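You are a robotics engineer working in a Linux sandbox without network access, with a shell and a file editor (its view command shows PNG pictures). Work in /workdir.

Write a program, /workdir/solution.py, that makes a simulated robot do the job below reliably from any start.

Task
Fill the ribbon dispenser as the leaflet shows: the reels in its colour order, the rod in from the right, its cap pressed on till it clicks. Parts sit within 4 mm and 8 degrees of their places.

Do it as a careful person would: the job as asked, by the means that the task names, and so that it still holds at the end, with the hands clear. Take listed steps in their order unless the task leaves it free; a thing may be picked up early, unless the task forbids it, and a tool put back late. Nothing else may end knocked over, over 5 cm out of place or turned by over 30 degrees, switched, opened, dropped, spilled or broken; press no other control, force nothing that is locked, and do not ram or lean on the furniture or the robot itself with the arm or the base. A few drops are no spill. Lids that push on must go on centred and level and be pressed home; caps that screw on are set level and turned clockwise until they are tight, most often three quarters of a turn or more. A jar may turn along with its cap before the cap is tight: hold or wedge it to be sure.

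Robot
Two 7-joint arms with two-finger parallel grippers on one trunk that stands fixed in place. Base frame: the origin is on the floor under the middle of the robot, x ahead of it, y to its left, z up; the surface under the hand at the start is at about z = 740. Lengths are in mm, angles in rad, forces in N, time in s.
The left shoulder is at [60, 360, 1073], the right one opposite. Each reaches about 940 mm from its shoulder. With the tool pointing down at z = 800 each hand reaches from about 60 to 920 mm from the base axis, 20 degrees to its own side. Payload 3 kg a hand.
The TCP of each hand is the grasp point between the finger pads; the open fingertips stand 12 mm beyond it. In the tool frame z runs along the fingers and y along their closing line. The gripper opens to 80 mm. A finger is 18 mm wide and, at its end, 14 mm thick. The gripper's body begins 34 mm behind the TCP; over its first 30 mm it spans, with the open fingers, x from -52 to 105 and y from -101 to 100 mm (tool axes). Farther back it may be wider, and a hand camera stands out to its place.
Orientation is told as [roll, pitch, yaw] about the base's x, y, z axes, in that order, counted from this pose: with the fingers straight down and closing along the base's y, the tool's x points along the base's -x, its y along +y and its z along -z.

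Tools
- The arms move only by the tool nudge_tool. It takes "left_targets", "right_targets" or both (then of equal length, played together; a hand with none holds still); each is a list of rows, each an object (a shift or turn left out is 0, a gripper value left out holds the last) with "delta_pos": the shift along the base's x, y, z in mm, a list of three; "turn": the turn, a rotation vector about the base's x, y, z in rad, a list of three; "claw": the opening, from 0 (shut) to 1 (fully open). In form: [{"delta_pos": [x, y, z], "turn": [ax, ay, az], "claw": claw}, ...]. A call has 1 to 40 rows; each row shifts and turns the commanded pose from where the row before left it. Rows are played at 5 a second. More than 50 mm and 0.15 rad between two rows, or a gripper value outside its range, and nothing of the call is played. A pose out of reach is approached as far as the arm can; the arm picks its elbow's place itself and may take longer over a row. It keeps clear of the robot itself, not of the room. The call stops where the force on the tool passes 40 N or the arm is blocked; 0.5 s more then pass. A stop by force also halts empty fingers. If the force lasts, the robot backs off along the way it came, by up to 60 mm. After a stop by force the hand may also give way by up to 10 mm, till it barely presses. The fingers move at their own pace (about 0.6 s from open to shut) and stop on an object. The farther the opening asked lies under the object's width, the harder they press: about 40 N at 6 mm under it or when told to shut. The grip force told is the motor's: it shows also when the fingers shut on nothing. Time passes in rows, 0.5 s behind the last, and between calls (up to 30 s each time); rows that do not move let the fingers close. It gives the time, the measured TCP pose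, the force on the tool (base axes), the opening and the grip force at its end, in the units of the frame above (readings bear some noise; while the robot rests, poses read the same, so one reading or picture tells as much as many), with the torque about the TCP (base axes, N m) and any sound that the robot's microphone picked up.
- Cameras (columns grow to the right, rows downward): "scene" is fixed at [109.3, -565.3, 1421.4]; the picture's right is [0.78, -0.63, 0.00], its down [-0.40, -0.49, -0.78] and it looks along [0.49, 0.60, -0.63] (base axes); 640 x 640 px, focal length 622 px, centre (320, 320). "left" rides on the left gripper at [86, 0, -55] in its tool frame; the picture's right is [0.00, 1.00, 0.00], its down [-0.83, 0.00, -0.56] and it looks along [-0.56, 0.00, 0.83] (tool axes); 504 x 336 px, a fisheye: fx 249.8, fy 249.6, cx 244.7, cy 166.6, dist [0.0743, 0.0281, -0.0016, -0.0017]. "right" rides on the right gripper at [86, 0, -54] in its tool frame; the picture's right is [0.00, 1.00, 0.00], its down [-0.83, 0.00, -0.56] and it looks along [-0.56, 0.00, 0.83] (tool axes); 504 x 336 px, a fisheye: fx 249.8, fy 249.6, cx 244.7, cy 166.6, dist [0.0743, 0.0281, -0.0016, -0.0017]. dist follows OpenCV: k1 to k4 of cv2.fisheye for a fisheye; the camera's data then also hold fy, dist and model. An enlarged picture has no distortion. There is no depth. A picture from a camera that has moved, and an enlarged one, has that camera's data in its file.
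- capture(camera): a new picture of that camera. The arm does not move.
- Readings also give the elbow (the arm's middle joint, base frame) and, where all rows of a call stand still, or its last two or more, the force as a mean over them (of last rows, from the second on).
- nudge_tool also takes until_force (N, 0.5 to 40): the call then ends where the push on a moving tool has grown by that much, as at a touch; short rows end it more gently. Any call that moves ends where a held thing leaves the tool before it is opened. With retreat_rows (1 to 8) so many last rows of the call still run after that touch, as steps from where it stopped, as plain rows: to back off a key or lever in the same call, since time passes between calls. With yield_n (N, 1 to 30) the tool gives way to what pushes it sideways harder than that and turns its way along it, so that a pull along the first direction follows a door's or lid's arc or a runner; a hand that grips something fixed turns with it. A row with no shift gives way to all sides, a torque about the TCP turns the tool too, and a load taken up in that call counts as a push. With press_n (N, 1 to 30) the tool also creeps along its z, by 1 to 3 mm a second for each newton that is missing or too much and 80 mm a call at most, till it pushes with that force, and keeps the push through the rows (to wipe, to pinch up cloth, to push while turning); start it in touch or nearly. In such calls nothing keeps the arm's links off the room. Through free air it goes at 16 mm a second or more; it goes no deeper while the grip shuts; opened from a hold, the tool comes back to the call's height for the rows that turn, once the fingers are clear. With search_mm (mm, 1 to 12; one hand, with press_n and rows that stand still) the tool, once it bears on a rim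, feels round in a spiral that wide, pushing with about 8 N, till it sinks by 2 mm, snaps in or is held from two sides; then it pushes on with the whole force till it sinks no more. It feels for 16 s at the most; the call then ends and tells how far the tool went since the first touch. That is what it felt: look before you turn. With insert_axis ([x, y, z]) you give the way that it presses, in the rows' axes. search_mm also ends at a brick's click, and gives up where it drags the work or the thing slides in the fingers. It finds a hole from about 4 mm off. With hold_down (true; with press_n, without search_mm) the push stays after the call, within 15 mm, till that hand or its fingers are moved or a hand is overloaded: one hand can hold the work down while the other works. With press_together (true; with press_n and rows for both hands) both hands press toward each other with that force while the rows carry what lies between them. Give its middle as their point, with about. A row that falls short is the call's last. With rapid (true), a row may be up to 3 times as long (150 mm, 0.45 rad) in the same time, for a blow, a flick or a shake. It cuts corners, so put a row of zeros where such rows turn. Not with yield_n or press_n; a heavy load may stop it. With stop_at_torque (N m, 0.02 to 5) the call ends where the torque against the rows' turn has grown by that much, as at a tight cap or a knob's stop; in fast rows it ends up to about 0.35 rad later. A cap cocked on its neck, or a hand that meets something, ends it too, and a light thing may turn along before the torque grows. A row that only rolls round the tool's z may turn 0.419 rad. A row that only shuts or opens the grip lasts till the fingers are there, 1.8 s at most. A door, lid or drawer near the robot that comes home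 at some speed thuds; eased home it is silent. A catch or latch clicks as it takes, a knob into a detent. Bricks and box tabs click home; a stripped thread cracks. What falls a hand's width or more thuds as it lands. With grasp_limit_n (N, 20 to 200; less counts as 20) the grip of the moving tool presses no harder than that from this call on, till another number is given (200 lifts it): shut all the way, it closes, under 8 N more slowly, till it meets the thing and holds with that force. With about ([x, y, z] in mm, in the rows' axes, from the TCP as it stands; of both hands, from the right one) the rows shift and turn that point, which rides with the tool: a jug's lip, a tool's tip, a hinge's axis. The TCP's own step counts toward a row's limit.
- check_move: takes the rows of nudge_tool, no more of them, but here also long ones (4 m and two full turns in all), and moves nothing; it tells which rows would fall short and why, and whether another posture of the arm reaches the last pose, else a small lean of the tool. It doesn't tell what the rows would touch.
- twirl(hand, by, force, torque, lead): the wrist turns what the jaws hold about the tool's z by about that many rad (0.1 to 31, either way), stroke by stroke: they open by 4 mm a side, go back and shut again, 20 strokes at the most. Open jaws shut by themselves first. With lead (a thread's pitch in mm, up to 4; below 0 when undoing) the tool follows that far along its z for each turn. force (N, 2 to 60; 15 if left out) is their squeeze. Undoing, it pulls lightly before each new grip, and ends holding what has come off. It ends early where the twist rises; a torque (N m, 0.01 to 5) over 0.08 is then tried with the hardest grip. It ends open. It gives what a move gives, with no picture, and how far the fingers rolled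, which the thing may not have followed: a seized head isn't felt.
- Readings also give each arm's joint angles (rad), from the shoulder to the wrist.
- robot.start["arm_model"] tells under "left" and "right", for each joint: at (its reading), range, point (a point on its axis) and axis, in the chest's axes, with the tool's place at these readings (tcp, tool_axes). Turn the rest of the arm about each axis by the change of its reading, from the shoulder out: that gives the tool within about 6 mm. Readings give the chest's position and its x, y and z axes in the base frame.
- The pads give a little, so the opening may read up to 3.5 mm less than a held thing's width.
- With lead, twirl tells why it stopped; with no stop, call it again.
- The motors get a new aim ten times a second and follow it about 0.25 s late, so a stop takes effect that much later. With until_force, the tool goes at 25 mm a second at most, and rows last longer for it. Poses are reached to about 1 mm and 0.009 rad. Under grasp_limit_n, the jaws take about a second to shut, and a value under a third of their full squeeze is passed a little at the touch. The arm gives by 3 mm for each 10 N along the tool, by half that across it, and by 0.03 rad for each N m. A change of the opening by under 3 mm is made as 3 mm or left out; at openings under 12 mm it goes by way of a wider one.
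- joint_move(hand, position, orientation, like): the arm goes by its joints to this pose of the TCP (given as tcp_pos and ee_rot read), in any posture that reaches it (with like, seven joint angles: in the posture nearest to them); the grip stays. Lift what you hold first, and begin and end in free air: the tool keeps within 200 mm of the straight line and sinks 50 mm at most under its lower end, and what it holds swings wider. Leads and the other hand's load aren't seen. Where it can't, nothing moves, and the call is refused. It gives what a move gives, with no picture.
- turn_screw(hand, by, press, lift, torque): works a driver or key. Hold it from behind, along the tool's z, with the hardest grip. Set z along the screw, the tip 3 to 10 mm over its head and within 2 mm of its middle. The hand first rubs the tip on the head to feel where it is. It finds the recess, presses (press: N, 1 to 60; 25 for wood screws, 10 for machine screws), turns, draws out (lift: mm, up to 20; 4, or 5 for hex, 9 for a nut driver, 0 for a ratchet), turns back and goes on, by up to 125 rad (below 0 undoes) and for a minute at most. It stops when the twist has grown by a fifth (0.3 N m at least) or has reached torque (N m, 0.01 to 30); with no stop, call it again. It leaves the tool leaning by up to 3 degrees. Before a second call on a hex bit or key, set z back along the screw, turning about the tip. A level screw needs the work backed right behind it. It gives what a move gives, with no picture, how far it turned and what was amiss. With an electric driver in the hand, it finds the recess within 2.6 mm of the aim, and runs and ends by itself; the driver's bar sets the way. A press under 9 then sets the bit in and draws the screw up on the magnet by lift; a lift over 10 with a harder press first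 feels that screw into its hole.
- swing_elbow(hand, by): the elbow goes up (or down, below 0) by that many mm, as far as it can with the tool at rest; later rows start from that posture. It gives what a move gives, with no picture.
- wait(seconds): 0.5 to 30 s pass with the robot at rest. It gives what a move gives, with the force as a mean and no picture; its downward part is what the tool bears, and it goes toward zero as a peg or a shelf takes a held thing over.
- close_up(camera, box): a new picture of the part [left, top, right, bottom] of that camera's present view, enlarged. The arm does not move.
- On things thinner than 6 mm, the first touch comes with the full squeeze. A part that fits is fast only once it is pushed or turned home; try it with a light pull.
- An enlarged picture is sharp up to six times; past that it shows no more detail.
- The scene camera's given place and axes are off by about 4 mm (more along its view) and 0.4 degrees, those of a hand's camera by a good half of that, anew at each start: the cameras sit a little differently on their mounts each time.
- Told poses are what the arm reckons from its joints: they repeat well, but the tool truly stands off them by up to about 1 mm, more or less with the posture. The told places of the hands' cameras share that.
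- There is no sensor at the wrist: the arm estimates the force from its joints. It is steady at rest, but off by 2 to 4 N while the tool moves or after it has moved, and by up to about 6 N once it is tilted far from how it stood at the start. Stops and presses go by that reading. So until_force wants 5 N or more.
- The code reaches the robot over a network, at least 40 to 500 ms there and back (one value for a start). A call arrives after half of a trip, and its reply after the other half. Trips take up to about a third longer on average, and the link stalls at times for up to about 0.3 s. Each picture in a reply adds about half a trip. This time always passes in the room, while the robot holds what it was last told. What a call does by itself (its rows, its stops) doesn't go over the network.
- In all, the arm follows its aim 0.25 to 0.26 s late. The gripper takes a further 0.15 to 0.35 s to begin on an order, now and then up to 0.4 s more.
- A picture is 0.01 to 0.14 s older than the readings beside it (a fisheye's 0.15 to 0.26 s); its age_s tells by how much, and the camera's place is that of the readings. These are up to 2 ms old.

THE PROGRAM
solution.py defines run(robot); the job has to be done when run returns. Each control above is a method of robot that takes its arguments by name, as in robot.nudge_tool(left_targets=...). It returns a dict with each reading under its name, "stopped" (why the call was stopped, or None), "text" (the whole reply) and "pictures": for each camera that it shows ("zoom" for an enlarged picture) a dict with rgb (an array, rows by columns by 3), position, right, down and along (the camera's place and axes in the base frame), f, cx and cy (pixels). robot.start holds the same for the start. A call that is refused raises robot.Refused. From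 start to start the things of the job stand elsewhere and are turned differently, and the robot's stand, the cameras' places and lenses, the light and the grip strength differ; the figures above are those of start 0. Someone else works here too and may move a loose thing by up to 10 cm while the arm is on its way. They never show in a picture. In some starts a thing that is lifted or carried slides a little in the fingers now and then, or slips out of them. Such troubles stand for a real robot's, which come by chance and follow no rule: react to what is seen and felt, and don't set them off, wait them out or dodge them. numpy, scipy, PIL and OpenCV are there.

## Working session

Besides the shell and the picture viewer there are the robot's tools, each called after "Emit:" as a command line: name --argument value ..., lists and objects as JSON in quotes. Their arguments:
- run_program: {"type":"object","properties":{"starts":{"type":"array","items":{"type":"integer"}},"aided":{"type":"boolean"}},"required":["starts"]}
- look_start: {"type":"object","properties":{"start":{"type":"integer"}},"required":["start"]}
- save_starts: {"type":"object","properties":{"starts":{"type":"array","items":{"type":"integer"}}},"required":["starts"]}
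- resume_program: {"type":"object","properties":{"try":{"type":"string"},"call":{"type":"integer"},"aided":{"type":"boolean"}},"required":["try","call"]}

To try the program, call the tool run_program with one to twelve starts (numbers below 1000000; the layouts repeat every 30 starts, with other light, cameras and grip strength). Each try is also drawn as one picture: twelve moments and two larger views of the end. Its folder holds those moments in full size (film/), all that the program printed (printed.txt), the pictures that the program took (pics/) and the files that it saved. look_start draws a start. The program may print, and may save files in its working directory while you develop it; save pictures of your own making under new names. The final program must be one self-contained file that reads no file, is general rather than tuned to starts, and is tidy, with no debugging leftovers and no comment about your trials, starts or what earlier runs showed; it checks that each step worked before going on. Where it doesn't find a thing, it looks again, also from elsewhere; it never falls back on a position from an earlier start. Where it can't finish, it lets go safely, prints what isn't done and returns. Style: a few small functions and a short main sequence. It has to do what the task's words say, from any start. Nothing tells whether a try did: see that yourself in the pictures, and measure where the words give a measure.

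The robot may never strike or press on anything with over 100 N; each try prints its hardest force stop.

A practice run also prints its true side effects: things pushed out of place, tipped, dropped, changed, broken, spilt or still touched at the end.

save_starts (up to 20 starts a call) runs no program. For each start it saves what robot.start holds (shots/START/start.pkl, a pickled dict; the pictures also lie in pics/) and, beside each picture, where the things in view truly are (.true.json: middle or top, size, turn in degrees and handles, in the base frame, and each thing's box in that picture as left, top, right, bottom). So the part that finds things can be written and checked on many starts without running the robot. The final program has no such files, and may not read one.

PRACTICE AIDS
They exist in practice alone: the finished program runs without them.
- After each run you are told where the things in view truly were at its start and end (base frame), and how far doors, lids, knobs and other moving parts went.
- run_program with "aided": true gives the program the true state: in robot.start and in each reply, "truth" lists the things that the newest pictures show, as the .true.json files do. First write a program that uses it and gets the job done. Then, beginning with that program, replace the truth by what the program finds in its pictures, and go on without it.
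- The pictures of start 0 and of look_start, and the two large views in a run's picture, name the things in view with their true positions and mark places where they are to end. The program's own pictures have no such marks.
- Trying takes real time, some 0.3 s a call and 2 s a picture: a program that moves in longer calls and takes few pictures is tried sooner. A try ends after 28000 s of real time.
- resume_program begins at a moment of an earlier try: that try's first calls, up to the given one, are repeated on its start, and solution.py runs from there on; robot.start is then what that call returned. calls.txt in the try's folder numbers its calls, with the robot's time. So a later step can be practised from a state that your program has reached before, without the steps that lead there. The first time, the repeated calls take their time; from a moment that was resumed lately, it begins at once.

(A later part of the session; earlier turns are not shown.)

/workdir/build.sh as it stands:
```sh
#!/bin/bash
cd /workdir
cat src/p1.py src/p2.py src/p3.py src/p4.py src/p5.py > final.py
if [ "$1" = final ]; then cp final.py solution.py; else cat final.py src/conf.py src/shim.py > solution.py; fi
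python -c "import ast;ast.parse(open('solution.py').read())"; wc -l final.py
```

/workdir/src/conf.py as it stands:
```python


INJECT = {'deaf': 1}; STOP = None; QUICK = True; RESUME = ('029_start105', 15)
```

Emit:
resume_program --try "029_start105" --call 535 --aided true

```text
start 105: the program ran to its end; ended at 887 s after 58 calls; force stops 0; side effects: none; picture: runs/031_start105/film.png
truly, at the start (base frame, mm): divider middle [435.0, 205.0, 771.0], turned -90.0 degrees; divider middle [435.0, 163.0, 771.0], turned -90.0 degrees; divider middle [435.0, 121.0, 771.0], turned -90.0 degrees; divider middle [435.0, 79.0, 771.0], turned -90.0 degrees; ribbon reel middle [742.0, -304.0, 750.0], turned 119.0 degrees; ribbon reel middle [625.0, 95.0, 758.0], turned -90.0 degrees; ribbon reel middle [544.0, 193.0, 758.0], turned 73.0 degrees; ribbon reel middle [597.0, -232.0, 758.0], turned 115.0 degrees; ribbon reel middle [632.0, 248.0, 758.0], turned -96.0 degrees; wooden rod middle [435.0, -273.0, 764.0], turned -87.0 degrees; end cap middle [423.0, -23.0, 757.0], turned -166.0 degrees; ribbon dispenser middle [560.0, -75.0, 775.0], turned -90.0 degrees; ribbon dispenser board middle [520.0, -75.0, 752.0], turned -90.0 degrees; ribbon dispenser leaflet middle [835.0, -13.0, 873.0], turned -88.0 degrees
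truly, at the end (base frame, mm): divider middle [562.0, -109.0, 777.0], turned -89.0 degrees; divider middle [561.0, -82.0, 777.0], turned -89.0 degrees; divider middle [561.0, -54.0, 777.0], turned -89.0 degrees; divider middle [561.0, -27.0, 777.0], turned -89.0 degrees; ribbon reel middle [561.0, -13.0, 782.0], turned 1.0 degrees; ribbon reel middle [559.0, -40.0, 782.0], turned 2.0 degrees; ribbon reel middle [560.0, -69.0, 782.0], turned 1.0 degrees; ribbon reel middle [560.0, -95.0, 782.0], turned 0.0 degrees; ribbon reel middle [561.0, -123.0, 782.0], turned 1.0 degrees; wooden rod middle [561.0, -72.0, 781.0], turned -179.0 degrees; end cap middle [559.0, 16.0, 781.0], turned 1.0 degrees; ribbon dispenser middle [561.0, -68.0, 775.0], turned -89.0 degrees; ribbon dispenser board middle [520.0, -75.0, 752.0], turned -90.0 degrees; ribbon dispenser leaflet middle [835.0, -13.0, 873.0], turned -88.0 degrees
```

```bash
cd /workdir && tail -14 runs/031_start105/log.txt | cut -c1-240; grep -c squeeze runs/031_start105/log.txt; grep heard runs/031_start105/log.txt | cut -c1-200
```

```text
[46 t868 cpu1] squeeze -1.5 (array([564. ,  18.1, 782. ]), array([ 2. , 22.2, -1.6])) (array([ 566.8, -163.7,  784.7]), array([  2.5, -20.1,   4.7]))
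[47 t870 cpu1] squeeze -1.5 (array([564. ,  18.1, 781.9]), array([ 2.1, 20.2,  0.3])) (array([ 566.6, -163.7,  784.7]), array([  3. , -17.9,   4.7]))
[48 t871 cpu1] squeeze -1.5 (array([563.1,  18.5, 782. ]), array([ 1.5, 17.9, -0.2])) (array([ 566.3, -163.4,  784.6]), array([  1.5, -15.2,   4.9]))
[49 t873 cpu1] squeeze -1.5 (array([562.9,  18.5, 782. ]), array([ 1.6, 14.9, -0.3])) (array([ 566.1, -163.6,  784.5]), array([  2.3, -12.7,   5.1]))
[50 t874 cpu1] squeeze -1.5 (array([562.6,  18.3, 781.9]), array([ 2.6, 11.2, -1.3])) (array([ 566.2, -163.6,  784.5]), array([ 1.7, -9.4,  5.1]))
[51 t875 cpu1] squeeze -1.5 (array([562.4,  18.2, 782.1]), array([ 1.5,  8.6, -1.2])) (array([ 565.5, -163.7,  784.6]), array([ 2.5, -7.1,  5.1]))
[52 t877 cpu1] squeeze -1.5 (array([561.9,  18.4, 782.1]), array([ 1.7,  7. , -0.9])) (array([ 565.5, -163.6,  784.6]), array([ 1.1, -4.3,  5.2]))
[53 t878 cpu1] squeeze -1.5 (array([561.5,  18.2, 782.1]), array([ 2.5,  4. , -1. ])) (array([ 565.2, -163.8,  784.6]), array([ 1.3, -2.5,  5.1]))
[54 t882 cpu1] nudge_tool ['left_targets'] stopped in row 14 (left hand): the force on the tool changed by as much as was asked; the commanded pose now l ('left', [559.7, 23.5, 782.4], [0.9, 3.1, 0.5], 21.0)
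[54 t882 cpu1]   feel left 17.0 [ -1. -17.   0.] F [0.9 3.1 0.5]
[54 t882 cpu1] release [559.7  23.5 782.4  90.5  58.8  -0.1] F [0.9 3.1 0.5]
[56 t884 cpu1] release [ 565.2 -163.8  784.6  -89.4   45.    -0.3] F [ 1.3 -2.5  5.1]
[58 t887 cpu1] SEATED cap [ 0.  84.1 34.  -0.  -0.   0. ] apart 0.0
[58 t887 cpu1] END real 109
22
[35 t854 cpu1] nudge_tool ['left_targets', 'right_targets'] heard: xxx ('left', [562.7, 20.2, 782.3], [1.9, 13.3, 0.2], 21.0) ('right', [566.3, -165.8, 784.8], [2.7, -12.5, 5.3], 20.6)
```

```bash
cd /workdir && printf "\n\nINJECT = {'divider': .08, 'reel': .02, 'reelflat': .03, 'cap': .1}; STOP = None; QUICK = True\n" > src/conf.py && ./build.sh
```

```text
1254 final.py
```

Emit:
run_program --starts '[120,121,123,126,128,130,132,134,139,141,149,171]' --aided true

```text
start 120: the program ran to its end; ended at 1148 s after 693 calls; force stops 0; side effects: none; picture: runs/032_start120/film.png
truly, at the start (base frame, mm): divider middle [535.0, 255.0, 771.0], turned -90.0 degrees; divider middle [535.0, 213.0, 771.0], turned -90.0 degrees; divider middle [535.0, 171.0, 771.0], turned -90.0 degrees; divider middle [535.0, 129.0, 771.0], turned -90.0 degrees; ribbon reel middle [741.0, -283.0, 758.0], turned 152.0 degrees; ribbon reel middle [745.0, 142.0, 758.0], turned 136.0 degrees; ribbon reel middle [635.0, 235.0, 758.0], turned -90.0 degrees; ribbon reel middle [713.0, -182.0, 758.0], turned -3.0 degrees; ribbon reel middle [742.0, 267.0, 758.0], turned -56.0 degrees; wooden rod middle [535.0, -223.0, 764.0], turned -86.0 degrees; end cap middle [615.0, -134.0, 757.0], turned 65.0 degrees; ribbon dispenser middle [660.0, -25.0, 775.0], turned -90.0 degrees; ribbon dispenser board middle [620.0, -25.0, 752.0], turned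 -90.0 degrees
truly, at the end (base frame, mm): divider middle [663.0, -64.0, 777.0], turned -89.0 degrees; divider middle [662.0, -36.0, 777.0], turned -89.0 degrees; divider middle [662.0, -9.0, 777.0], turned -89.0 degrees; divider middle [662.0, 19.0, 777.0], turned -89.0 degrees; ribbon reel middle [659.0, 33.0, 782.0], turned 0.0 degrees; ribbon reel middle [663.0, 5.0, 782.0], turned -179.0 degrees; ribbon reel middle [660.0, -22.0, 782.0], turned 1.0 degrees; ribbon reel middle [661.0, -49.0, 782.0], turned -179.0 degrees; ribbon reel middle [661.0, -78.0, 782.0], turned 0.0 degrees; wooden rod middle [662.0, -26.0, 781.0], turned 1.0 degrees; end cap middle [661.0, 62.0, 781.0], turned 1.0 degrees
Mishap: the cap slipped from the fingers
The dispenser is filled: red, yellow, green, blue, pink

start 121: the program ran to its end; ended at 936 s after 600 calls; force stops 0; side effects: none; picture: runs/032_start121/film.png
truly, at the start (base frame, mm): divider middle [485.0, 355.0, 771.0], turned -90.0 degrees; divider middle [485.0, 313.0, 771.0], turned -90.0 degrees; divider middle [485.0, 271.0, 771.0], turned -90.0 degrees; divider middle [485.0, 229.0, 771.0], turned -90.0 degrees; ribbon reel middle [646.0, -183.0, 758.0], turned 111.0 degrees; ribbon reel middle [681.0, 266.0, 758.0], turned -109.0 degrees; ribbon reel middle [549.0, 420.0, 758.0], turned 140.0 degrees; ribbon reel middle [642.0, -84.0, 758.0], turned 56.0 degrees; ribbon reel middle [682.0, 358.0, 758.0], turned -151.0 degrees; wooden rod middle [485.0, -123.0, 764.0], turned -87.0 degrees; end cap middle [466.0, 96.0, 757.0], turned -112.0 degrees; ribbon dispenser middle [610.0, 75.0, 775.0], turned -90.0 degrees; ribbon dispenser board middle [570.0, 75.0, 752.0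], turned -90.0 degrees; ribbon dispenser leaflet middle [890.0, 29.0, 873.0], turned -95.0 degrees
truly, at the end (base frame, mm): divider middle [613.0, 36.0, 777.0], turned -89.0 degrees; divider middle [612.0, 63.0, 777.0], turned -89.0 degrees; divider middle [612.0, 91.0, 777.0], turned -89.0 degrees; divider middle [612.0, 118.0, 777.0], turned -89.0 degrees; ribbon reel middle [613.0, 131.0, 782.0], turned 1.0 degrees; ribbon reel middle [613.0, 105.0, 782.0], turned 1.0 degrees; ribbon reel middle [614.0, 78.0, 782.0], turned 1.0 degrees; ribbon reel middle [613.0, 50.0, 782.0], turned 1.0 degrees; ribbon reel middle [614.0, 22.0, 782.0], turned 1.0 degrees; wooden rod middle [613.0, 74.0, 781.0], turned 63.0 degrees; end cap middle [611.0, 162.0, 781.0], turned 1.0 degrees
Mishap: the fingers missed the pink reel
The dispenser is filled: red, yellow, green, blue, pink

start 123: the program ran to its end; ended at 1114 s after 649 calls; force stops 0; side effects: none; picture: runs/032_start123/film.png
truly, at the start (base frame, mm): divider middle [585.0, 255.0, 771.0], turned -90.0 degrees; divider middle [585.0, 213.0, 771.0], turned -90.0 degrees; divider middle [585.0, 171.0, 771.0], turned -90.0 degrees; divider middle [585.0, 129.0, 771.0], turned -90.0 degrees; ribbon reel middle [785.0, -295.0, 758.0], turned -90.0 degrees; ribbon reel middle [754.0, 155.0, 758.0], turned 103.0 degrees; ribbon reel middle [701.0, 332.0, 757.0], turned -95.0 degrees; ribbon reel middle [756.0, -187.0, 758.0], turned -122.0 degrees; ribbon reel middle [815.0, 278.0, 758.0], turned 95.0 degrees; wooden rod middle [585.0, -223.0, 764.0], turned -86.0 degrees; end cap middle [552.0, 52.0, 757.0], turned 130.0 degrees; ribbon dispenser board middle [670.0, -25.0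, 752.0], turned -90.0 degrees; ribbon dispenser middle [710.0, -25.0, 775.0], turned -90.0 degrees
truly, at the end (base frame, mm): divider middle [710.0, -63.0, 777.0], turned -90.0 degrees; divider middle [710.0, -36.0, 777.0], turned -90.0 degrees; divider middle [710.0, -8.0, 777.0], turned -90.0 degrees; divider middle [711.0, 20.0, 777.0], turned -90.0 degrees; ribbon reel middle [711.0, 33.0, 782.0], turned 179.0 degrees; ribbon reel middle [711.0, 7.0, 782.0], turned -179.0 degrees; ribbon reel middle [709.0, -21.0, 782.0], turned 180.0 degrees; ribbon reel middle [708.0, -48.0, 782.0], turned 179.0 degrees; ribbon reel middle [708.0, -76.0, 782.0], turned 180.0 degrees; wooden rod middle [710.0, -25.0, 781.0], turned 73.0 degrees; end cap middle [710.0, 63.0, 781.0], turned 180.0 degrees
Mishap: the divider slipped from the fingers
Mishap: the red reel slipped from the fingers
The dispenser is filled: red, yellow, green, blue, pink

start 126: the program ran to its end; ended at 1231 s after 668 calls; force stops 0; side effects: none; picture: runs/032_start126/film.png
truly, at the start (base frame, mm): divider middle [435.0, 155.0, 771.0], turned -90.0 degrees; divider middle [435.0, 113.0, 771.0], turned -90.0 degrees; divider middle [435.0, 71.0, 771.0], turned -90.0 degrees; divider middle [435.0, 29.0, 771.0], turned -90.0 degrees; ribbon reel middle [635.0, -395.0, 758.0], turned -90.0 degrees; ribbon reel middle [619.0, 10.0, 758.0], turned 104.0 degrees; ribbon reel middle [537.0, 48.0, 758.0], turned 163.0 degrees; ribbon reel middle [618.0, -313.0, 758.0], turned -22.0 degrees; ribbon reel middle [665.0, 199.0, 758.0], turned -141.0 degrees; wooden rod middle [435.0, -323.0, 764.0], turned -86.0 degrees; end cap middle [393.0, -104.0, 757.0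], turned 144.0 degrees; ribbon dispenser middle [560.0, -125.0, 775.0], turned -90.0 degrees; ribbon dispenser board middle [520.0, -125.0, 752.0], turned -90.0 degrees; ribbon dispenser leaflet middle [807.0, -195.0, 873.0], turned -86.0 degrees
truly, at the end (base frame, mm): divider middle [566.0, -165.0, 777.0], turned -90.0 degrees; divider middle [566.0, -138.0, 777.0], turned -90.0 degrees; divider middle [566.0, -110.0, 777.0], turned -90.0 degrees; divider middle [566.0, -83.0, 777.0], turned -89.0 degrees; ribbon reel middle [566.0, -69.0, 782.0], turned -179.0 degrees; ribbon reel middle [564.0, -96.0, 782.0], turned -180.0 degrees; ribbon reel middle [566.0, -123.0, 782.0], turned 1.0 degrees; ribbon reel middle [565.0, -150.0, 782.0], turned -180.0 degrees; ribbon reel middle [565.0, -179.0, 782.0], turned 0.0 degrees; wooden rod middle [566.0, -127.0, 781.0], turned -180.0 degrees; end cap middle [565.0, -39.0, 781.0], turned 0.0 degrees
Mishap: the red reel slipped from the fingers
Mishap: the cap has moved
Mishap: the cap has moved
The dispenser is filled: red, yellow, green, blue, pink

start 128: the program ran to its end; ended at 932 s after 551 calls; force stops 0; side effects: none; picture: runs/032_start128/film.png
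truly, at the start (base frame, mm): divider middle [435.0, 155.0, 771.0], turned -90.0 degrees; divider middle [435.0, 113.0, 771.0], turned -90.0 degrees; divider middle [435.0, 71.0, 771.0], turned -90.0 degrees; divider middle [435.0, 29.0, 771.0], turned -90.0 degrees; ribbon reel middle [654.0, -369.0, 758.0], turned 94.0 degrees; ribbon reel middle [643.0, 57.0, 758.0], turned 74.0 degrees; ribbon reel middle [528.0, 155.0, 758.0], turned -25.0 degrees; ribbon reel middle [635.0, -295.0, 758.0], turned -90.0 degrees; ribbon reel middle [634.0, 187.0, 758.0], turned 82.0 degrees; wooden rod middle [435.0, -323.0, 764.0], turned -85.0 degrees; end cap middle [483.0, -6.0, 757.0], turned 82.0 degrees; ribbon dispenser middle [560.0, -125.0, 775.0], turned -90.0 degrees; ribbon dispenser board middle [520.0, -125.0, 752.0], turned -90.0 degrees; ribbon dispenser leaflet middle [825.0, -172.0, 873.0], turned -96.0 degrees
truly, at the end (base frame, mm): divider middle [563.0, -164.0, 777.0], turned -88.0 degrees; divider middle [562.0, -137.0, 777.0], turned -89.0 degrees; divider middle [561.0, -109.0, 777.0], turned -89.0 degrees; divider middle [561.0, -81.0, 777.0], turned -89.0 degrees; ribbon reel middle [562.0, -67.0, 782.0], turned 1.0 degrees; ribbon reel middle [560.0, -95.0, 782.0], turned -179.0 degrees; ribbon reel middle [561.0, -122.0, 782.0], turned 2.0 degrees; ribbon reel middle [564.0, -150.0, 782.0], turned 1.0 degrees; ribbon reel middle [563.0, -177.0, 782.0], turned -180.0 degrees; wooden rod middle [562.0, -126.0, 781.0], turned 66.0 degrees; end cap middle [560.0, -38.0, 781.0], turned -179.0 degrees
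The dispenser is filled: red, yellow, green, blue, pink

start 130: the program ran to its end; ended at 1200 s after 620 calls; force stops 0; side effects: none; picture: runs/032_start130/film.png
truly, at the start (base frame, mm): divider middle [435.0, 355.0, 771.0], turned -90.0 degrees; divider middle [435.0, 313.0, 771.0], turned -90.0 degrees; divider middle [435.0, 271.0, 771.0], turned -90.0 degrees; divider middle [435.0, 229.0, 771.0], turned -90.0 degrees; ribbon reel middle [595.0, -182.0, 758.0], turned 47.0 degrees; ribbon reel middle [619.0, 224.0, 758.0], turned -69.0 degrees; ribbon reel middle [486.0, 405.0, 758.0], turned 88.0 degrees; ribbon reel middle [647.0, 13.0, 758.0], turned -172.0 degrees; ribbon reel middle [607.0, 422.0, 758.0], turned 92.0 degrees; wooden rod middle [435.0, -123.0, 764.0], turned -87.0 degrees; end cap middle [374.0, 168.0, 757.0], turned 60.0 degrees; ribbon dispenser middle [560.0, 75.0, 775.0], turned -90.0 degrees; ribbon dispenser leaflet middle [847.0, 64.0, 873.0], turned -88.0 degrees; ribbon dispenser board middle [520.0, 75.0, 752.0], turned -90.0 degrees
truly, at the end (base frame, mm): divider middle [562.0, 35.0, 777.0], turned -90.0 degrees; divider middle [562.0, 62.0, 777.0], turned -90.0 degrees; divider middle [562.0, 90.0, 777.0], turned -90.0 degrees; divider middle [562.0, 118.0, 777.0], turned -90.0 degrees; ribbon reel middle [560.0, 132.0, 782.0], turned 0.0 degrees; ribbon reel middle [561.0, 104.0, 782.0], turned 0.0 degrees; ribbon reel middle [560.0, 76.0, 782.0], turned 1.0 degrees; ribbon reel middle [560.0, 49.0, 782.0], turned 0.0 degrees; ribbon reel middle [562.0, 22.0, 782.0], turned 0.0 degrees; wooden rod middle [562.0, 73.0, 781.0], turned 18.0 degrees; end cap middle [562.0, 161.0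, 781.0], turned 0.0 degrees
Mishap: the cap slipped from the fingers
The dispenser is filled: red, yellow, green, blue, pink

start 132: the program ran to its end; ended at 1092 s after 655 calls; force stops 0; side effects: none; picture: runs/032_start132/film.png
truly, at the start (base frame, mm): divider middle [485.0, 255.0, 771.0], turned -90.0 degrees; divider middle [485.0, 213.0, 771.0], turned -90.0 degrees; divider middle [485.0, 171.0, 771.0], turned -90.0 degrees; divider middle [485.0, 129.0, 771.0], turned -90.0 degrees; ribbon reel middle [685.0, -295.0, 758.0], turned -90.0 degrees; ribbon reel middle [669.0, 105.0, 758.0], turned 125.0 degrees; ribbon reel middle [649.0, 336.0, 756.0], turned -133.0 degrees; ribbon reel middle [685.0, -195.0, 758.0], turned -90.0 degrees; ribbon reel middle [675.0, 245.0, 758.0], turned -90.0 degrees; wooden rod middle [485.0, -223.0, 764.0], turned -85.0 degrees; end cap middle [409.0, 81.0, 753.0], turned -137.0 degrees; ribbon dispenser middle [610.0, -25.0, 775.0], turned -90.0 degrees; ribbon dispenser board middle [570.0, -25.0, 752.0], turned -90.0 degrees; ribbon dispenser leaflet middle [886.0, 21.0, 873.0], turned -87.0 degrees
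truly, at the end (base frame, mm): divider middle [616.0, -66.0, 777.0], turned -88.0 degrees; divider middle [615.0, -39.0, 777.0], turned -88.0 degrees; divider middle [615.0, -11.0, 777.0], turned -88.0 degrees; divider middle [614.0, 17.0, 777.0], turned -88.0 degrees; ribbon reel middle [614.0, 31.0, 782.0], turned -178.0 degrees; ribbon reel middle [615.0, 5.0, 782.0], turned 2.0 degrees; ribbon reel middle [613.0, -26.0, 782.0], turned -178.0 degrees; ribbon reel middle [615.0, -52.0, 782.0], turned -178.0 degrees; ribbon reel middle [617.0, -80.0, 782.0], turned 1.0 degrees; wooden rod middle [615.0, -28.0, 781.0], turned -178.0 degrees; end cap middle [612.0, 59.0, 781.0], turned 2.0 degrees
Mishap: the red reel slipped from the fingers
Mishap: the cap slipped from the fingers
The dispenser is filled: red, yellow, green, blue, pink

start 134: the program ran to its end; ended at 793 s after 454 calls; force stops 0; side effects: none; picture: runs/032_start134/film.png
truly, at the start (base frame, mm): divider middle [385.0, 355.0, 771.0], turned -90.0 degrees; divider middle [385.0, 313.0, 771.0], turned -90.0 degrees; divider middle [385.0, 271.0, 771.0], turned -90.0 degrees; divider middle [385.0, 229.0, 771.0], turned -90.0 degrees; ribbon reel middle [585.0, -195.0, 758.0], turned -90.0 degrees; ribbon reel middle [580.0, 228.0, 758.0], turned 8.0 degrees; ribbon reel middle [470.0, 423.0, 758.0], turned 140.0 degrees; ribbon reel middle [557.0, -53.0, 758.0], turned 87.0 degrees; ribbon reel middle [604.0, 419.0, 758.0], turned -115.0 degrees; wooden rod middle [385.0, -123.0, 764.0], turned -86.0 degrees; end cap middle [364.0, 87.0, 757.0], turned -166.0 degrees; ribbon dispenser leaflet middle [776.0, 15.0, 873.0], turned -97.0 degrees; ribbon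 dispenser middle [510.0, 75.0, 775.0], turned -90.0 degrees; ribbon dispenser board middle [470.0, 75.0, 752.0], turned -90.0 degrees
truly, at the end (base frame, mm): divider middle [510.0, 34.0, 777.0], turned -90.0 degrees; divider middle [510.0, 62.0, 777.0], turned -90.0 degrees; divider middle [509.0, 89.0, 777.0], turned -90.0 degrees; divider middle [510.0, 116.0, 777.0], turned 90.0 degrees; ribbon reel middle [507.0, 130.0, 782.0], turned -180.0 degrees; ribbon reel middle [510.0, 102.0, 782.0], turned 0.0 degrees; ribbon reel middle [508.0, 75.0, 782.0], turned -180.0 degrees; ribbon reel middle [557.0, -53.0, 758.0], turned 87.0 degrees; ribbon reel middle [604.0, 419.0, 758.0], turned -115.0 degrees; wooden rod middle [385.0, -123.0, 764.0], turned -85.0 degrees; end cap middle [364.0, 87.0, 757.0], turned -166.0 degrees; envelope pack middle [970.0, 565.0, 750.0], turned -83.0 degrees
Mishap: the divider slipped from the fingers
Mishap: stopped in row 3 (right hand): the arm was blocked; the commanded pose is now the measured one
Mishap: the green reel slipped from the fingers

start 139: the program ran to its end; ended at 1012 s after 628 calls; force stops 0; side effects: none; picture: runs/032_start139/film.png
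truly, at the start (base frame, mm): divider middle [535.0, 305.0, 771.0], turned -90.0 degrees; divider middle [535.0, 263.0, 771.0], turned -90.0 degrees; divider middle [535.0, 221.0, 771.0], turned -90.0 degrees; divider middle [535.0, 179.0, 771.0], turned -90.0 degrees; ribbon reel middle [735.0, -245.0, 758.0], turned -90.0 degrees; ribbon reel middle [711.0, 232.0, 758.0], turned -108.0 degrees; ribbon reel middle [595.0, 379.0, 757.0], turned -103.0 degrees; ribbon reel middle [697.0, -123.0, 758.0], turned 47.0 degrees; ribbon reel middle [706.0, 367.0, 758.0], turned -85.0 degrees; wooden rod middle [535.0, -173.0, 764.0], turned -87.0 degrees; end cap middle [548.0, 94.0, 757.0], turned -131.0 degrees; ribbon dispenser board middle [620.0, 25.0, 752.0], turned -90.0 degrees; ribbon dispenser middle [660.0, 25.0, 775.0], turned -90.0 degrees
truly, at the end (base frame, mm): divider middle [667.0, -16.0, 777.0], turned -88.0 degrees; divider middle [665.0, 12.0, 777.0], turned -88.0 degrees; divider middle [665.0, 39.0, 777.0], turned -87.0 degrees; divider middle [664.0, 67.0, 777.0], turned -87.0 degrees; ribbon reel middle [663.0, 81.0, 782.0], turned -177.0 degrees; ribbon reel middle [664.0, 53.0, 782.0], turned 2.0 degrees; ribbon reel middle [666.0, 26.0, 782.0], turned -178.0 degrees; ribbon reel middle [665.0, -1.0, 782.0], turned 2.0 degrees; ribbon reel middle [665.0, -28.0, 782.0], turned 2.0 degrees; wooden rod middle [665.0, 22.0, 781.0], turned -178.0 degrees; end cap middle [661.0, 110.0, 781.0], turned 2.0 degrees
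Mishap: the cap slipped from the fingers
The dispenser is filled: red, yellow, green, blue, pink

start 141: the program ran to its end; ended at 1162 s after 605 calls; force stops 0; side effects: none; picture: runs/032_start141/film.png
truly, at the start (base frame, mm): divider middle [485.0, 205.0, 771.0], turned -90.0 degrees; divider middle [485.0, 163.0, 771.0], turned -90.0 degrees; divider middle [485.0, 121.0, 771.0], turned -90.0 degrees; divider middle [485.0, 79.0, 771.0], turned -90.0 degrees; ribbon reel middle [741.0, -342.0, 755.0], turned 160.0 degrees; ribbon reel middle [688.0, 69.0, 758.0], turned 78.0 degrees; ribbon reel middle [596.0, 284.0, 756.0], turned -92.0 degrees; ribbon reel middle [639.0, -262.0, 758.0], turned -117.0 degrees; ribbon reel middle [675.0, 195.0, 758.0], turned -90.0 degrees; wooden rod middle [485.0, -273.0, 764.0], turned -86.0 degrees; end cap middle [448.0, -36.0, 757.0], turned -90.0 degrees; ribbon dispenser middle [610.0, -75.0, 775.0], turned -90.0 degrees; ribbon dispenser board middle [570.0, -75.0, 752.0], turned -90.0 degrees; ribbon dispenser leaflet middle [866.0, -61.0, 873.0], turned -94.0 degrees
truly, at the end (base frame, mm): divider middle [613.0, -114.0, 777.0], turned -90.0 degrees; divider middle [613.0, -87.0, 777.0], turned -90.0 degrees; divider middle [613.0, -60.0, 777.0], turned -90.0 degrees; divider middle [613.0, -32.0, 777.0], turned -90.0 degrees; ribbon reel middle [612.0, -19.0, 782.0], turned 0.0 degrees; ribbon reel middle [614.0, -45.0, 782.0], turned -179.0 degrees; ribbon reel middle [613.0, -73.0, 782.0], turned 180.0 degrees; ribbon reel middle [612.0, -100.0, 782.0], turned 179.0 degrees; ribbon reel middle [611.0, -127.0, 782.0], turned 0.0 degrees; wooden rod middle [613.0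, -76.0, 781.0], turned 71.0 degrees; end cap middle [613.0, 11.0, 781.0], turned 0.0 degrees
Mishap: the yellow reel slipped from the fingers
The dispenser is filled: red, yellow, green, blue, pink

start 149: the program ran to its end; ended at 979 s after 565 calls; force stops 0; side effects: none; picture: runs/032_start149/film.png
truly, at the start (base frame, mm): divider middle [585.0, 305.0, 771.0], turned -90.0 degrees; divider middle [585.0, 263.0, 771.0], turned -90.0 degrees; divider middle [585.0, 221.0, 771.0], turned -90.0 degrees; divider middle [585.0, 179.0, 771.0], turned -90.0 degrees; ribbon reel middle [815.0, -235.0, 758.0], turned 73.0 degrees; ribbon reel middle [754.0, 204.0, 758.0], turned 50.0 degrees; ribbon reel middle [685.0, 285.0, 758.0], turned -90.0 degrees; ribbon reel middle [805.0, -86.0, 758.0], turned 162.0 degrees; ribbon reel middle [735.0, 386.0, 756.0], turned 125.0 degrees; wooden rod middle [585.0, -173.0, 764.0], turned -86.0 degrees; end cap middle [546.0, 8.0, 757.0], turned -107.0 degrees; ribbon dispenser middle [710.0, 25.0, 775.0], turned -90.0 degrees; ribbon dispenser board middle [670.0, 25.0, 752.0], turned -90.0 degrees
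truly, at the end (base frame, mm): divider middle [717.0, -15.0, 777.0], turned -88.0 degrees; divider middle [716.0, 12.0, 777.0], turned -88.0 degrees; divider middle [716.0, 40.0, 777.0], turned -89.0 degrees; divider middle [715.0, 68.0, 777.0], turned -88.0 degrees; ribbon reel middle [714.0, 81.0, 782.0], turned 2.0 degrees; ribbon reel middle [715.0, 54.0, 782.0], turned -178.0 degrees; ribbon reel middle [716.0, 26.0, 782.0], turned 2.0 degrees; ribbon reel middle [716.0, 0.0, 782.0], turned 2.0 degrees; ribbon reel middle [717.0, -28.0, 782.0], turned -179.0 degrees; wooden rod middle [716.0, 23.0, 781.0], turned 65.0 degrees; end cap middle [713.0, 111.0, 781.0], turned 1.0 degrees
Mishap: the red reel slipped from the fingers
The dispenser is filled: red, yellow, green, blue, pink

start 171: the program ran to its end; ended at 1263 s after 637 calls; force stops 0; side effects: none; picture: runs/032_start171/film.png
truly, at the start (base frame, mm): divider middle [485.0, 205.0, 771.0], turned -90.0 degrees; divider middle [485.0, 163.0, 771.0], turned -90.0 degrees; divider middle [485.0, 121.0, 771.0], turned -90.0 degrees; divider middle [485.0, 79.0, 771.0], turned -90.0 degrees; ribbon reel middle [740.0, -342.0, 755.0], turned 160.0 degrees; ribbon reel middle [688.0, 69.0, 758.0], turned 78.0 degrees; ribbon reel middle [596.0, 284.0, 756.0], turned -92.0 degrees; ribbon reel middle [639.0, -262.0, 758.0], turned -117.0 degrees; ribbon reel middle [675.0, 195.0, 758.0], turned -90.0 degrees; wooden rod middle [485.0, -273.0, 764.0], turned -86.0 degrees; end cap middle [448.0, -36.0, 757.0], turned -90.0 degrees; ribbon dispenser middle [610.0, -75.0, 775.0], turned -90.0 degrees; ribbon dispenser board middle [570.0, -75.0, 752.0], turned -90.0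 degrees; ribbon dispenser leaflet middle [866.0, -61.0, 873.0], turned -94.0 degrees
truly, at the end (base frame, mm): divider middle [611.0, -116.0, 777.0], turned -90.0 degrees; divider middle [610.0, -88.0, 777.0], turned -89.0 degrees; divider middle [610.0, -61.0, 777.0], turned -90.0 degrees; divider middle [610.0, -33.0, 777.0], turned 91.0 degrees; ribbon reel middle [610.0, -19.0, 782.0], turned 0.0 degrees; ribbon reel middle [611.0, -47.0, 782.0], turned -179.0 degrees; ribbon reel middle [612.0, -74.0, 782.0], turned -180.0 degrees; ribbon reel middle [612.0, -101.0, 782.0], turned -179.0 degrees; ribbon reel middle [612.0, -130.0, 782.0], turned 0.0 degrees; wooden rod middle [610.0, -79.0, 781.0], turned 1.0 degrees; end cap middle [610.0, 9.0, 781.0], turned 1.0 degrees
Mishap: the divider slipped from the fingers
The dispenser is filled: red, yellow, green, blue, pink
```

```bash
cd /workdir && ls && cat runs/032_start134/log.txt | cut -c1-260 | tail -80
```

```text
build.sh
c1.py
d1.py
dev.py
e1.py
e2.py
e3.py
e4.py
ed.py
final.py
g1.py
g2.py
g3.py
lay.py
lay2.py
lib0.py
mats.pkl
mont.py
mounts.pkl
ov.py
pics
runs
shots
solution.py
src
start0
t1.py
t10.py
t11.py
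t12.py
t13.py
t14.py
t15.py
t16.py
t17.py
t18.py
t19.py
t2.py
t20.py
t21.py
t22.py
t23.py
t24.py
t25.py
t26.py
t27.py
t28.py
t29.py
t3.py
t30.py
t30b.py
t31.py
t32.py
t33.py
t34.py
t4.py
t5.py
t6.py
t7.py
t8.py
t9.py
v
vt.py
w1.py
w2.py
x1.npy
x2.py
[283 t499 cpu47] took red reel gap 19.5 [ 538.4 -221.1  804.8   60.2   -0.1    0.3]
[286 t506 cpu47] watch right ok pic 286 dispenser white q 0.87 at [509.8  75.5 748.1   0.1  -0.   -0. ] moved 0.7 err [-0.2  0.5  0.1] (y-90.0 t0)
[287 t506 cpu48] hold pic 287 reel red q 0.59 0.62 0.61 0.59 at [509.9 129.1 842.4  -0.4  13.3  -0.9] moved 0.7 err [-0.1  0.1  0.4] (y-180.0 t89)
[287 t506 cpu48]   grip [ 0.5 -0.3 28.1  0.3 -0.1  1.2] gap 19.5
[288 t508 cpu48]   aim [-0.2  0.1  0.4] [ 0.1  0.1 -0.1]
[289 t513 cpu48]   feel left 0.0 [-0.8  0.1 -1.1] F [-0.8  1.2  1.4]
[289 t513 cpu48] release [509.4 130.3 815.1   0.5  -0.5   1.1] F [-0.8  1.2  1.4]
[292 t518 cpu48] locate dispenser
[293 t518 cpu48] watch right ok pic 293 dispenser white q 0.89 at [510.   75.7 747.7   0.1  -0.    0. ] moved 0.4 err [-0.   0.7 -0.3] (y-90.0 t0)
[293 t518 cpu48] locate red reel
[294 t518 cpu48] watch right ok pic 294 reel red q 0.80 at [506.1 130.5 783.3   0.4  -3.5  -0.2] moved 4.3 err [-0.9  0.5  1.3] (y-180.0 t90)
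[294 t518 cpu48] SEATED red reel [-0. 55. 34. -0. -0.  0.] apart 0.0
[296 t523 cpu48] untwist right [0.546, 0.323, 0.269, 1.789, -0.084, 1.025, 0.836] [0.127, -0.188, -0.045, 2.423, -0.012, 0.913, 0.089] None
[297 t523 cpu48] PLAN yellow reel left hand [578.7 227.2 765.7  14.9 -28.    0. ] to [565.6 223.2 777.1  30.   62.    0. ] regrasp w 56
[300 t530 cpu48] watch left ok pic 300 reel yellow q 0.87 at [579.6 227.4 759.5 -78.3   0.1  89.9] moved 0.4 err [-0.4 -0.6  1.5] (y8.0 t0)
[302 t533 cpu48]   aim [ 0.   0.1 -0.4] [0.  0.1 0. ]
[303 t536 cpu48]   feel left 0.0 [ 0.5 -0.   0.2] F [-0.7 -1.5 -0.3]
[307 t541 cpu48]   aim [-0.5 -0.1  0.1] [ 0.  -0.4 -0.1]
[308 t543 cpu48] took yellow reel gap 54.9 [578.3 227.1 765.9  14.9 -28.4  -0.1]
[310 t548 cpu48] hold pic 310 reel yellow q 0.70 at [557.6 218.3 796.4 -60.4  -1.   -2.8] moved 5.0 err [-1.4 -1.7  0.4] (y-59.0 t90)
[310 t548 cpu48]   grip [-0.6  9.9  1.9 90.  58.6 -0.1] gap 54.9
[312 t554 cpu48] nudge_tool ['left_targets'] stopped in row 17 (left hand): the force on the tool changed by as much as was asked; the commanded pose now l ('left', [568.6, 225.0, 778.7], [2.0, 1.2, 1.5], 54.9)
[312 t554 cpu48]   feel left 5.8 [ 0.3 -0.4  5.7] F [2.  1.2 1.5]
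[312 t554 cpu48] release [568.6 225.  778.7  29.9  58.5  -0.2] F [2.  1.2 1.5]
[314 t556 cpu48] locate yellow reel
[315 t556 cpu48] watch left ok pic 315 reel yellow q 0.76 at [562.7 221.2 778.1 -60.1   9.3   0.4] moved 3.2 err [-0.3 -0.8  2.1] (y-60.0 t90)
[317 t562 cpu48] untwist left [-0.815, 0.927, 1.187, 1.592, -0.024, 1.806, 1.018] [-0.126, -0.154, -0.12, 2.384, -0.021, 0.909, -0.236] None
[318 t562 cpu48] PLAN yellow reel left hand [562.7 221.2 806.1 -60.1   0.    0. ] to [509.9 103.2 809.7   0.1  -0.    0. ] final w 20
[321 t569 cpu48] watch left ok pic 321 reel yellow q 0.87 at [562.9 221.7 777.1 -60.1   5.2   0.1] moved 1.2 err [-0.1 -0.3  1.1] (y-60.0 t90)
[322 t570 cpu48]   aim [-0.2 -0.3 -0.2] [ 0.1 -0.   0.2]
[323 t574 cpu48]   feel left 0.0 [0.3 0.3 0.2] F [-0.5 -0.8  3. ]
[324 t575 cpu48]   aim [-0.1  0.1  0.2] [ 0.1 -0.4 -0.1]
[325 t577 cpu48] took yellow reel gap 19.5 [562.8 221.8 805.3 -60.1  -0.4  -0.1]
[328 t584 cpu48] watch left ok pic 328 dispenser white q 0.92 at [509.8  74.8 748.7  -0.   -0.    0. ] moved 1.0 err [-0.2 -0.2  0.7] (y-90.0 t0)
[329 t584 cpu49] hold pic 329 reel yellow q 0.60 0.61 0.60 0.60 at [508.8 103.2 842.4   0.8  19.6   1. ] moved 1.0 err [-0.2  0.2  1.4] (y5.0 t89)
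[329 t584 cpu49]   grip [ 0.6  0.6 27.9 -0.3 -0.4 -1.2] gap 19.5
[333 t589 cpu49]   aim [-0.3 -0.5  0.6] [ 0.5 -0.2  0.5]
[334 t594 cpu49]   feel left 0.0 [ 0.2 -0.4 -0.3] F [-1.2 -0.7  2.1]
[334 t594 cpu49] release [510.7 102.5 825.3  -0.3  -0.1  -1.2] F [-1.2 -0.7  2.1]
[337 t599 cpu49] locate dispenser
[338 t599 cpu49] watch left ok pic 338 dispenser white q 0.95 at [510.   74.7 748.7  -0.   -0.    0. ] moved 0.2 err [-0.  -0.3  0.7] (y-90.0 t0)
[338 t599 cpu49] locate yellow reel
[339 t599 cpu49] watch left ok pic 339 reel yellow q 0.76 at [510.1 101.8 782.6  -0.2   1.    0.7] moved 0.8 err [ 0.1 -0.2  0.6] (y0.0 t90)
[339 t599 cpu49] SEATED yellow reel [ 0.  27.5 34.   0.  -0.   0. ] apart 0.0
[340 t599 cpu49] PLAN green reel left hand [469.  423.4 766.1 -60.6 -28.   -0. ] to [446.5 360.  777.1  -0.   62.    0. ] regrasp w 56
[343 t606 cpu49] watch left ok pic 343 reel green q 0.85 at [ 469.6  422.6  759.3 -152.2    0.1   89.9] moved 0.4 err [-0.4 -0.4  1.3] (y140.0 t0)
[347 t611 cpu49]   aim [-0.5  0.4  0.3] [ 0.4 -0.  -0.2]
[348 t614 cpu49]   feel left 0.0 [-0.4 -0.3  0.3] F [-1.9  1.3  0.8]
[349 t616 cpu49]   aim [-0.4  0.   0.3] [0.1 0.2 0.1]
[350 t618 cpu49] took green reel gap 54.9 [468.6 423.5 766.  -60.5 -27.8  -0. ]
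[352 t624 cpu49] hold pic 352 reel green q 0.57 0.54 0.41 0.30 at [437.4 360.1 796.4 -89.2   0.   -3.3] moved 4.1 err [-0.6 -0.9  0.4] (y-91.0 t89)
[352 t624 cpu49]   grip [-0.4  9.   1.1 89.4 58.7  0.3] gap 54.9
[354 t629 cpu49] nudge_tool ['left_targets'] stopped in row 17 (left hand): the force on the tool changed by as much as was asked; the commanded pose now l ('left', [448.9, 360.7, 778.2], [1.5, 1.7, 2.0], 54.9)
[354 t629 cpu49]   feel left 6.0 [-0.1  0.3  6. ] F [1.5 1.7 2. ]
[354 t629 cpu49] release [448.9 360.7 778.2  -0.5  58.8   0.7] F [1.5 1.7 2. ]
[356 t632 cpu49] locate green reel
[357 t632 cpu49] watch left ok pic 357 reel green q 0.72 at [442.1 360.5 778.2 -91.1 -16.   -0.2] moved 2.7 err [-0.9 -0.5  2.2] (y-91.0 t90)
[358 t632 cpu49] PLAN green reel left hand [442.3 367.7 805.2  88.9  15.    0. ] to [510.   74.7 810.7  -0.   -0.    0. ] final w 20
[361 t640 cpu49] watch left ok pic 361 reel green q 0.74 at [442.6 360.6 777.8  88.8  15.4  -0. ] moved 0.5 err [-0.4 -0.4  1.8] (y-91.0 t90)
[365 t645 cpu49]   aim [-0.6 -0.4  0.4] [ 0.  -0.1 -0. ]
[366 t648 cpu49]   feel left 0.0 [-0.4 -0.2  0.6] F [-0.2 -0.9  3.6]
[370 t653 cpu49]   aim [-0.7  0.5  0.5] [-0.  -0.1  0. ]
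[371 t655 cpu49] took green reel gap 19.5 [442.2 367.9 805.3  88.8  14.9   0. ]
[373 t661 cpu50] INJECT green reel row 5 of 9 hand in box frame [ -0.4  -0.1 122.2] []
[375 t667 cpu50] MISHAP in fit the green reel slipped from the fingers
[375 t667 cpu50] PRINT Mishap: the green reel slipped from the fingers
[375 t667 cpu50] locate green reel
[376 t667 cpu50] watch left ok pic 376 dispenser white q 0.93 at [509.9  74.8 748.8  -0.1  -0.    0. ] moved 0.2 err [-0.1 -0.2  0.8] (y-90.0 t0)
[393 t692 cpu50] untwist left [1.19, -0.017, -0.565, 2.232, -0.124, 0.902, 1.398] [-0.096, -0.157, -0.15, 2.389, -0.026, 0.906, -0.232] None
[396 t698 cpu68] FALLEN False [ 0.  -0.3 93.5  0.4 -0.3  0.2] err [ 1.9 -0.5 60.3] (y-180.0 t90)
[408 t734 cpu69] untwist right [0.419, 0.106, 0.01, 2.07, 0.0, 0.967, 0.422] [0.044, -0.192, 0.035, 2.429, 0.014, 0.904, 0.07] None
[416 t745 cpu69] untwist left [-0.147, -0.627, -0.145, 2.796, -0.106, 0.97, -0.201] [-0.087, -0.154, -0.157, 2.384, -0.033, 0.911, -0.222] None
[421 t750 cpu69] untwist right [0.019, -0.038, 0.012, 2.255, -0.009, 0.927, 0.035] [0.044, -0.192, 0.037, 2.428, 0.01, 0.906, 0.072] None
[427 t757 cpu70] untwist left [-0.091, 0.01, -0.168, 2.194, 0.0, 0.935, -0.257] [-0.087, -0.159, -0.157, 2.391, -0.035, 0.904, -0.22] None
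[438 t773 cpu71] untwist right [0.077, 0.113, 0.36, 2.073, -0.047, 0.963, 0.463] [0.037, -0.194, 0.04, 2.428, 0.014, 0.906, 0.072] None
[446 t785 cpu72] untwist left [-0.141, -0.625, -0.15, 2.794, -0.108, 0.974, -0.206] [-0.086, -0.155, -0.161, 2.386, -0.031, 0.911, -0.223] None
[451 t790 cpu72] untwist right [0.014, -0.037, 0.014, 2.253, 0.002, 0.927, 0.03] [0.038, -0.194, 0.042, 2.429, 0.01, 0.904, 0.075] None
[454 t793 cpu73] MISHAP in locate the green reel cannot be found
[454 t793 cpu73] MISHAP in fit the green reel cannot be found
[454 t793 cpu73] END real 675
```

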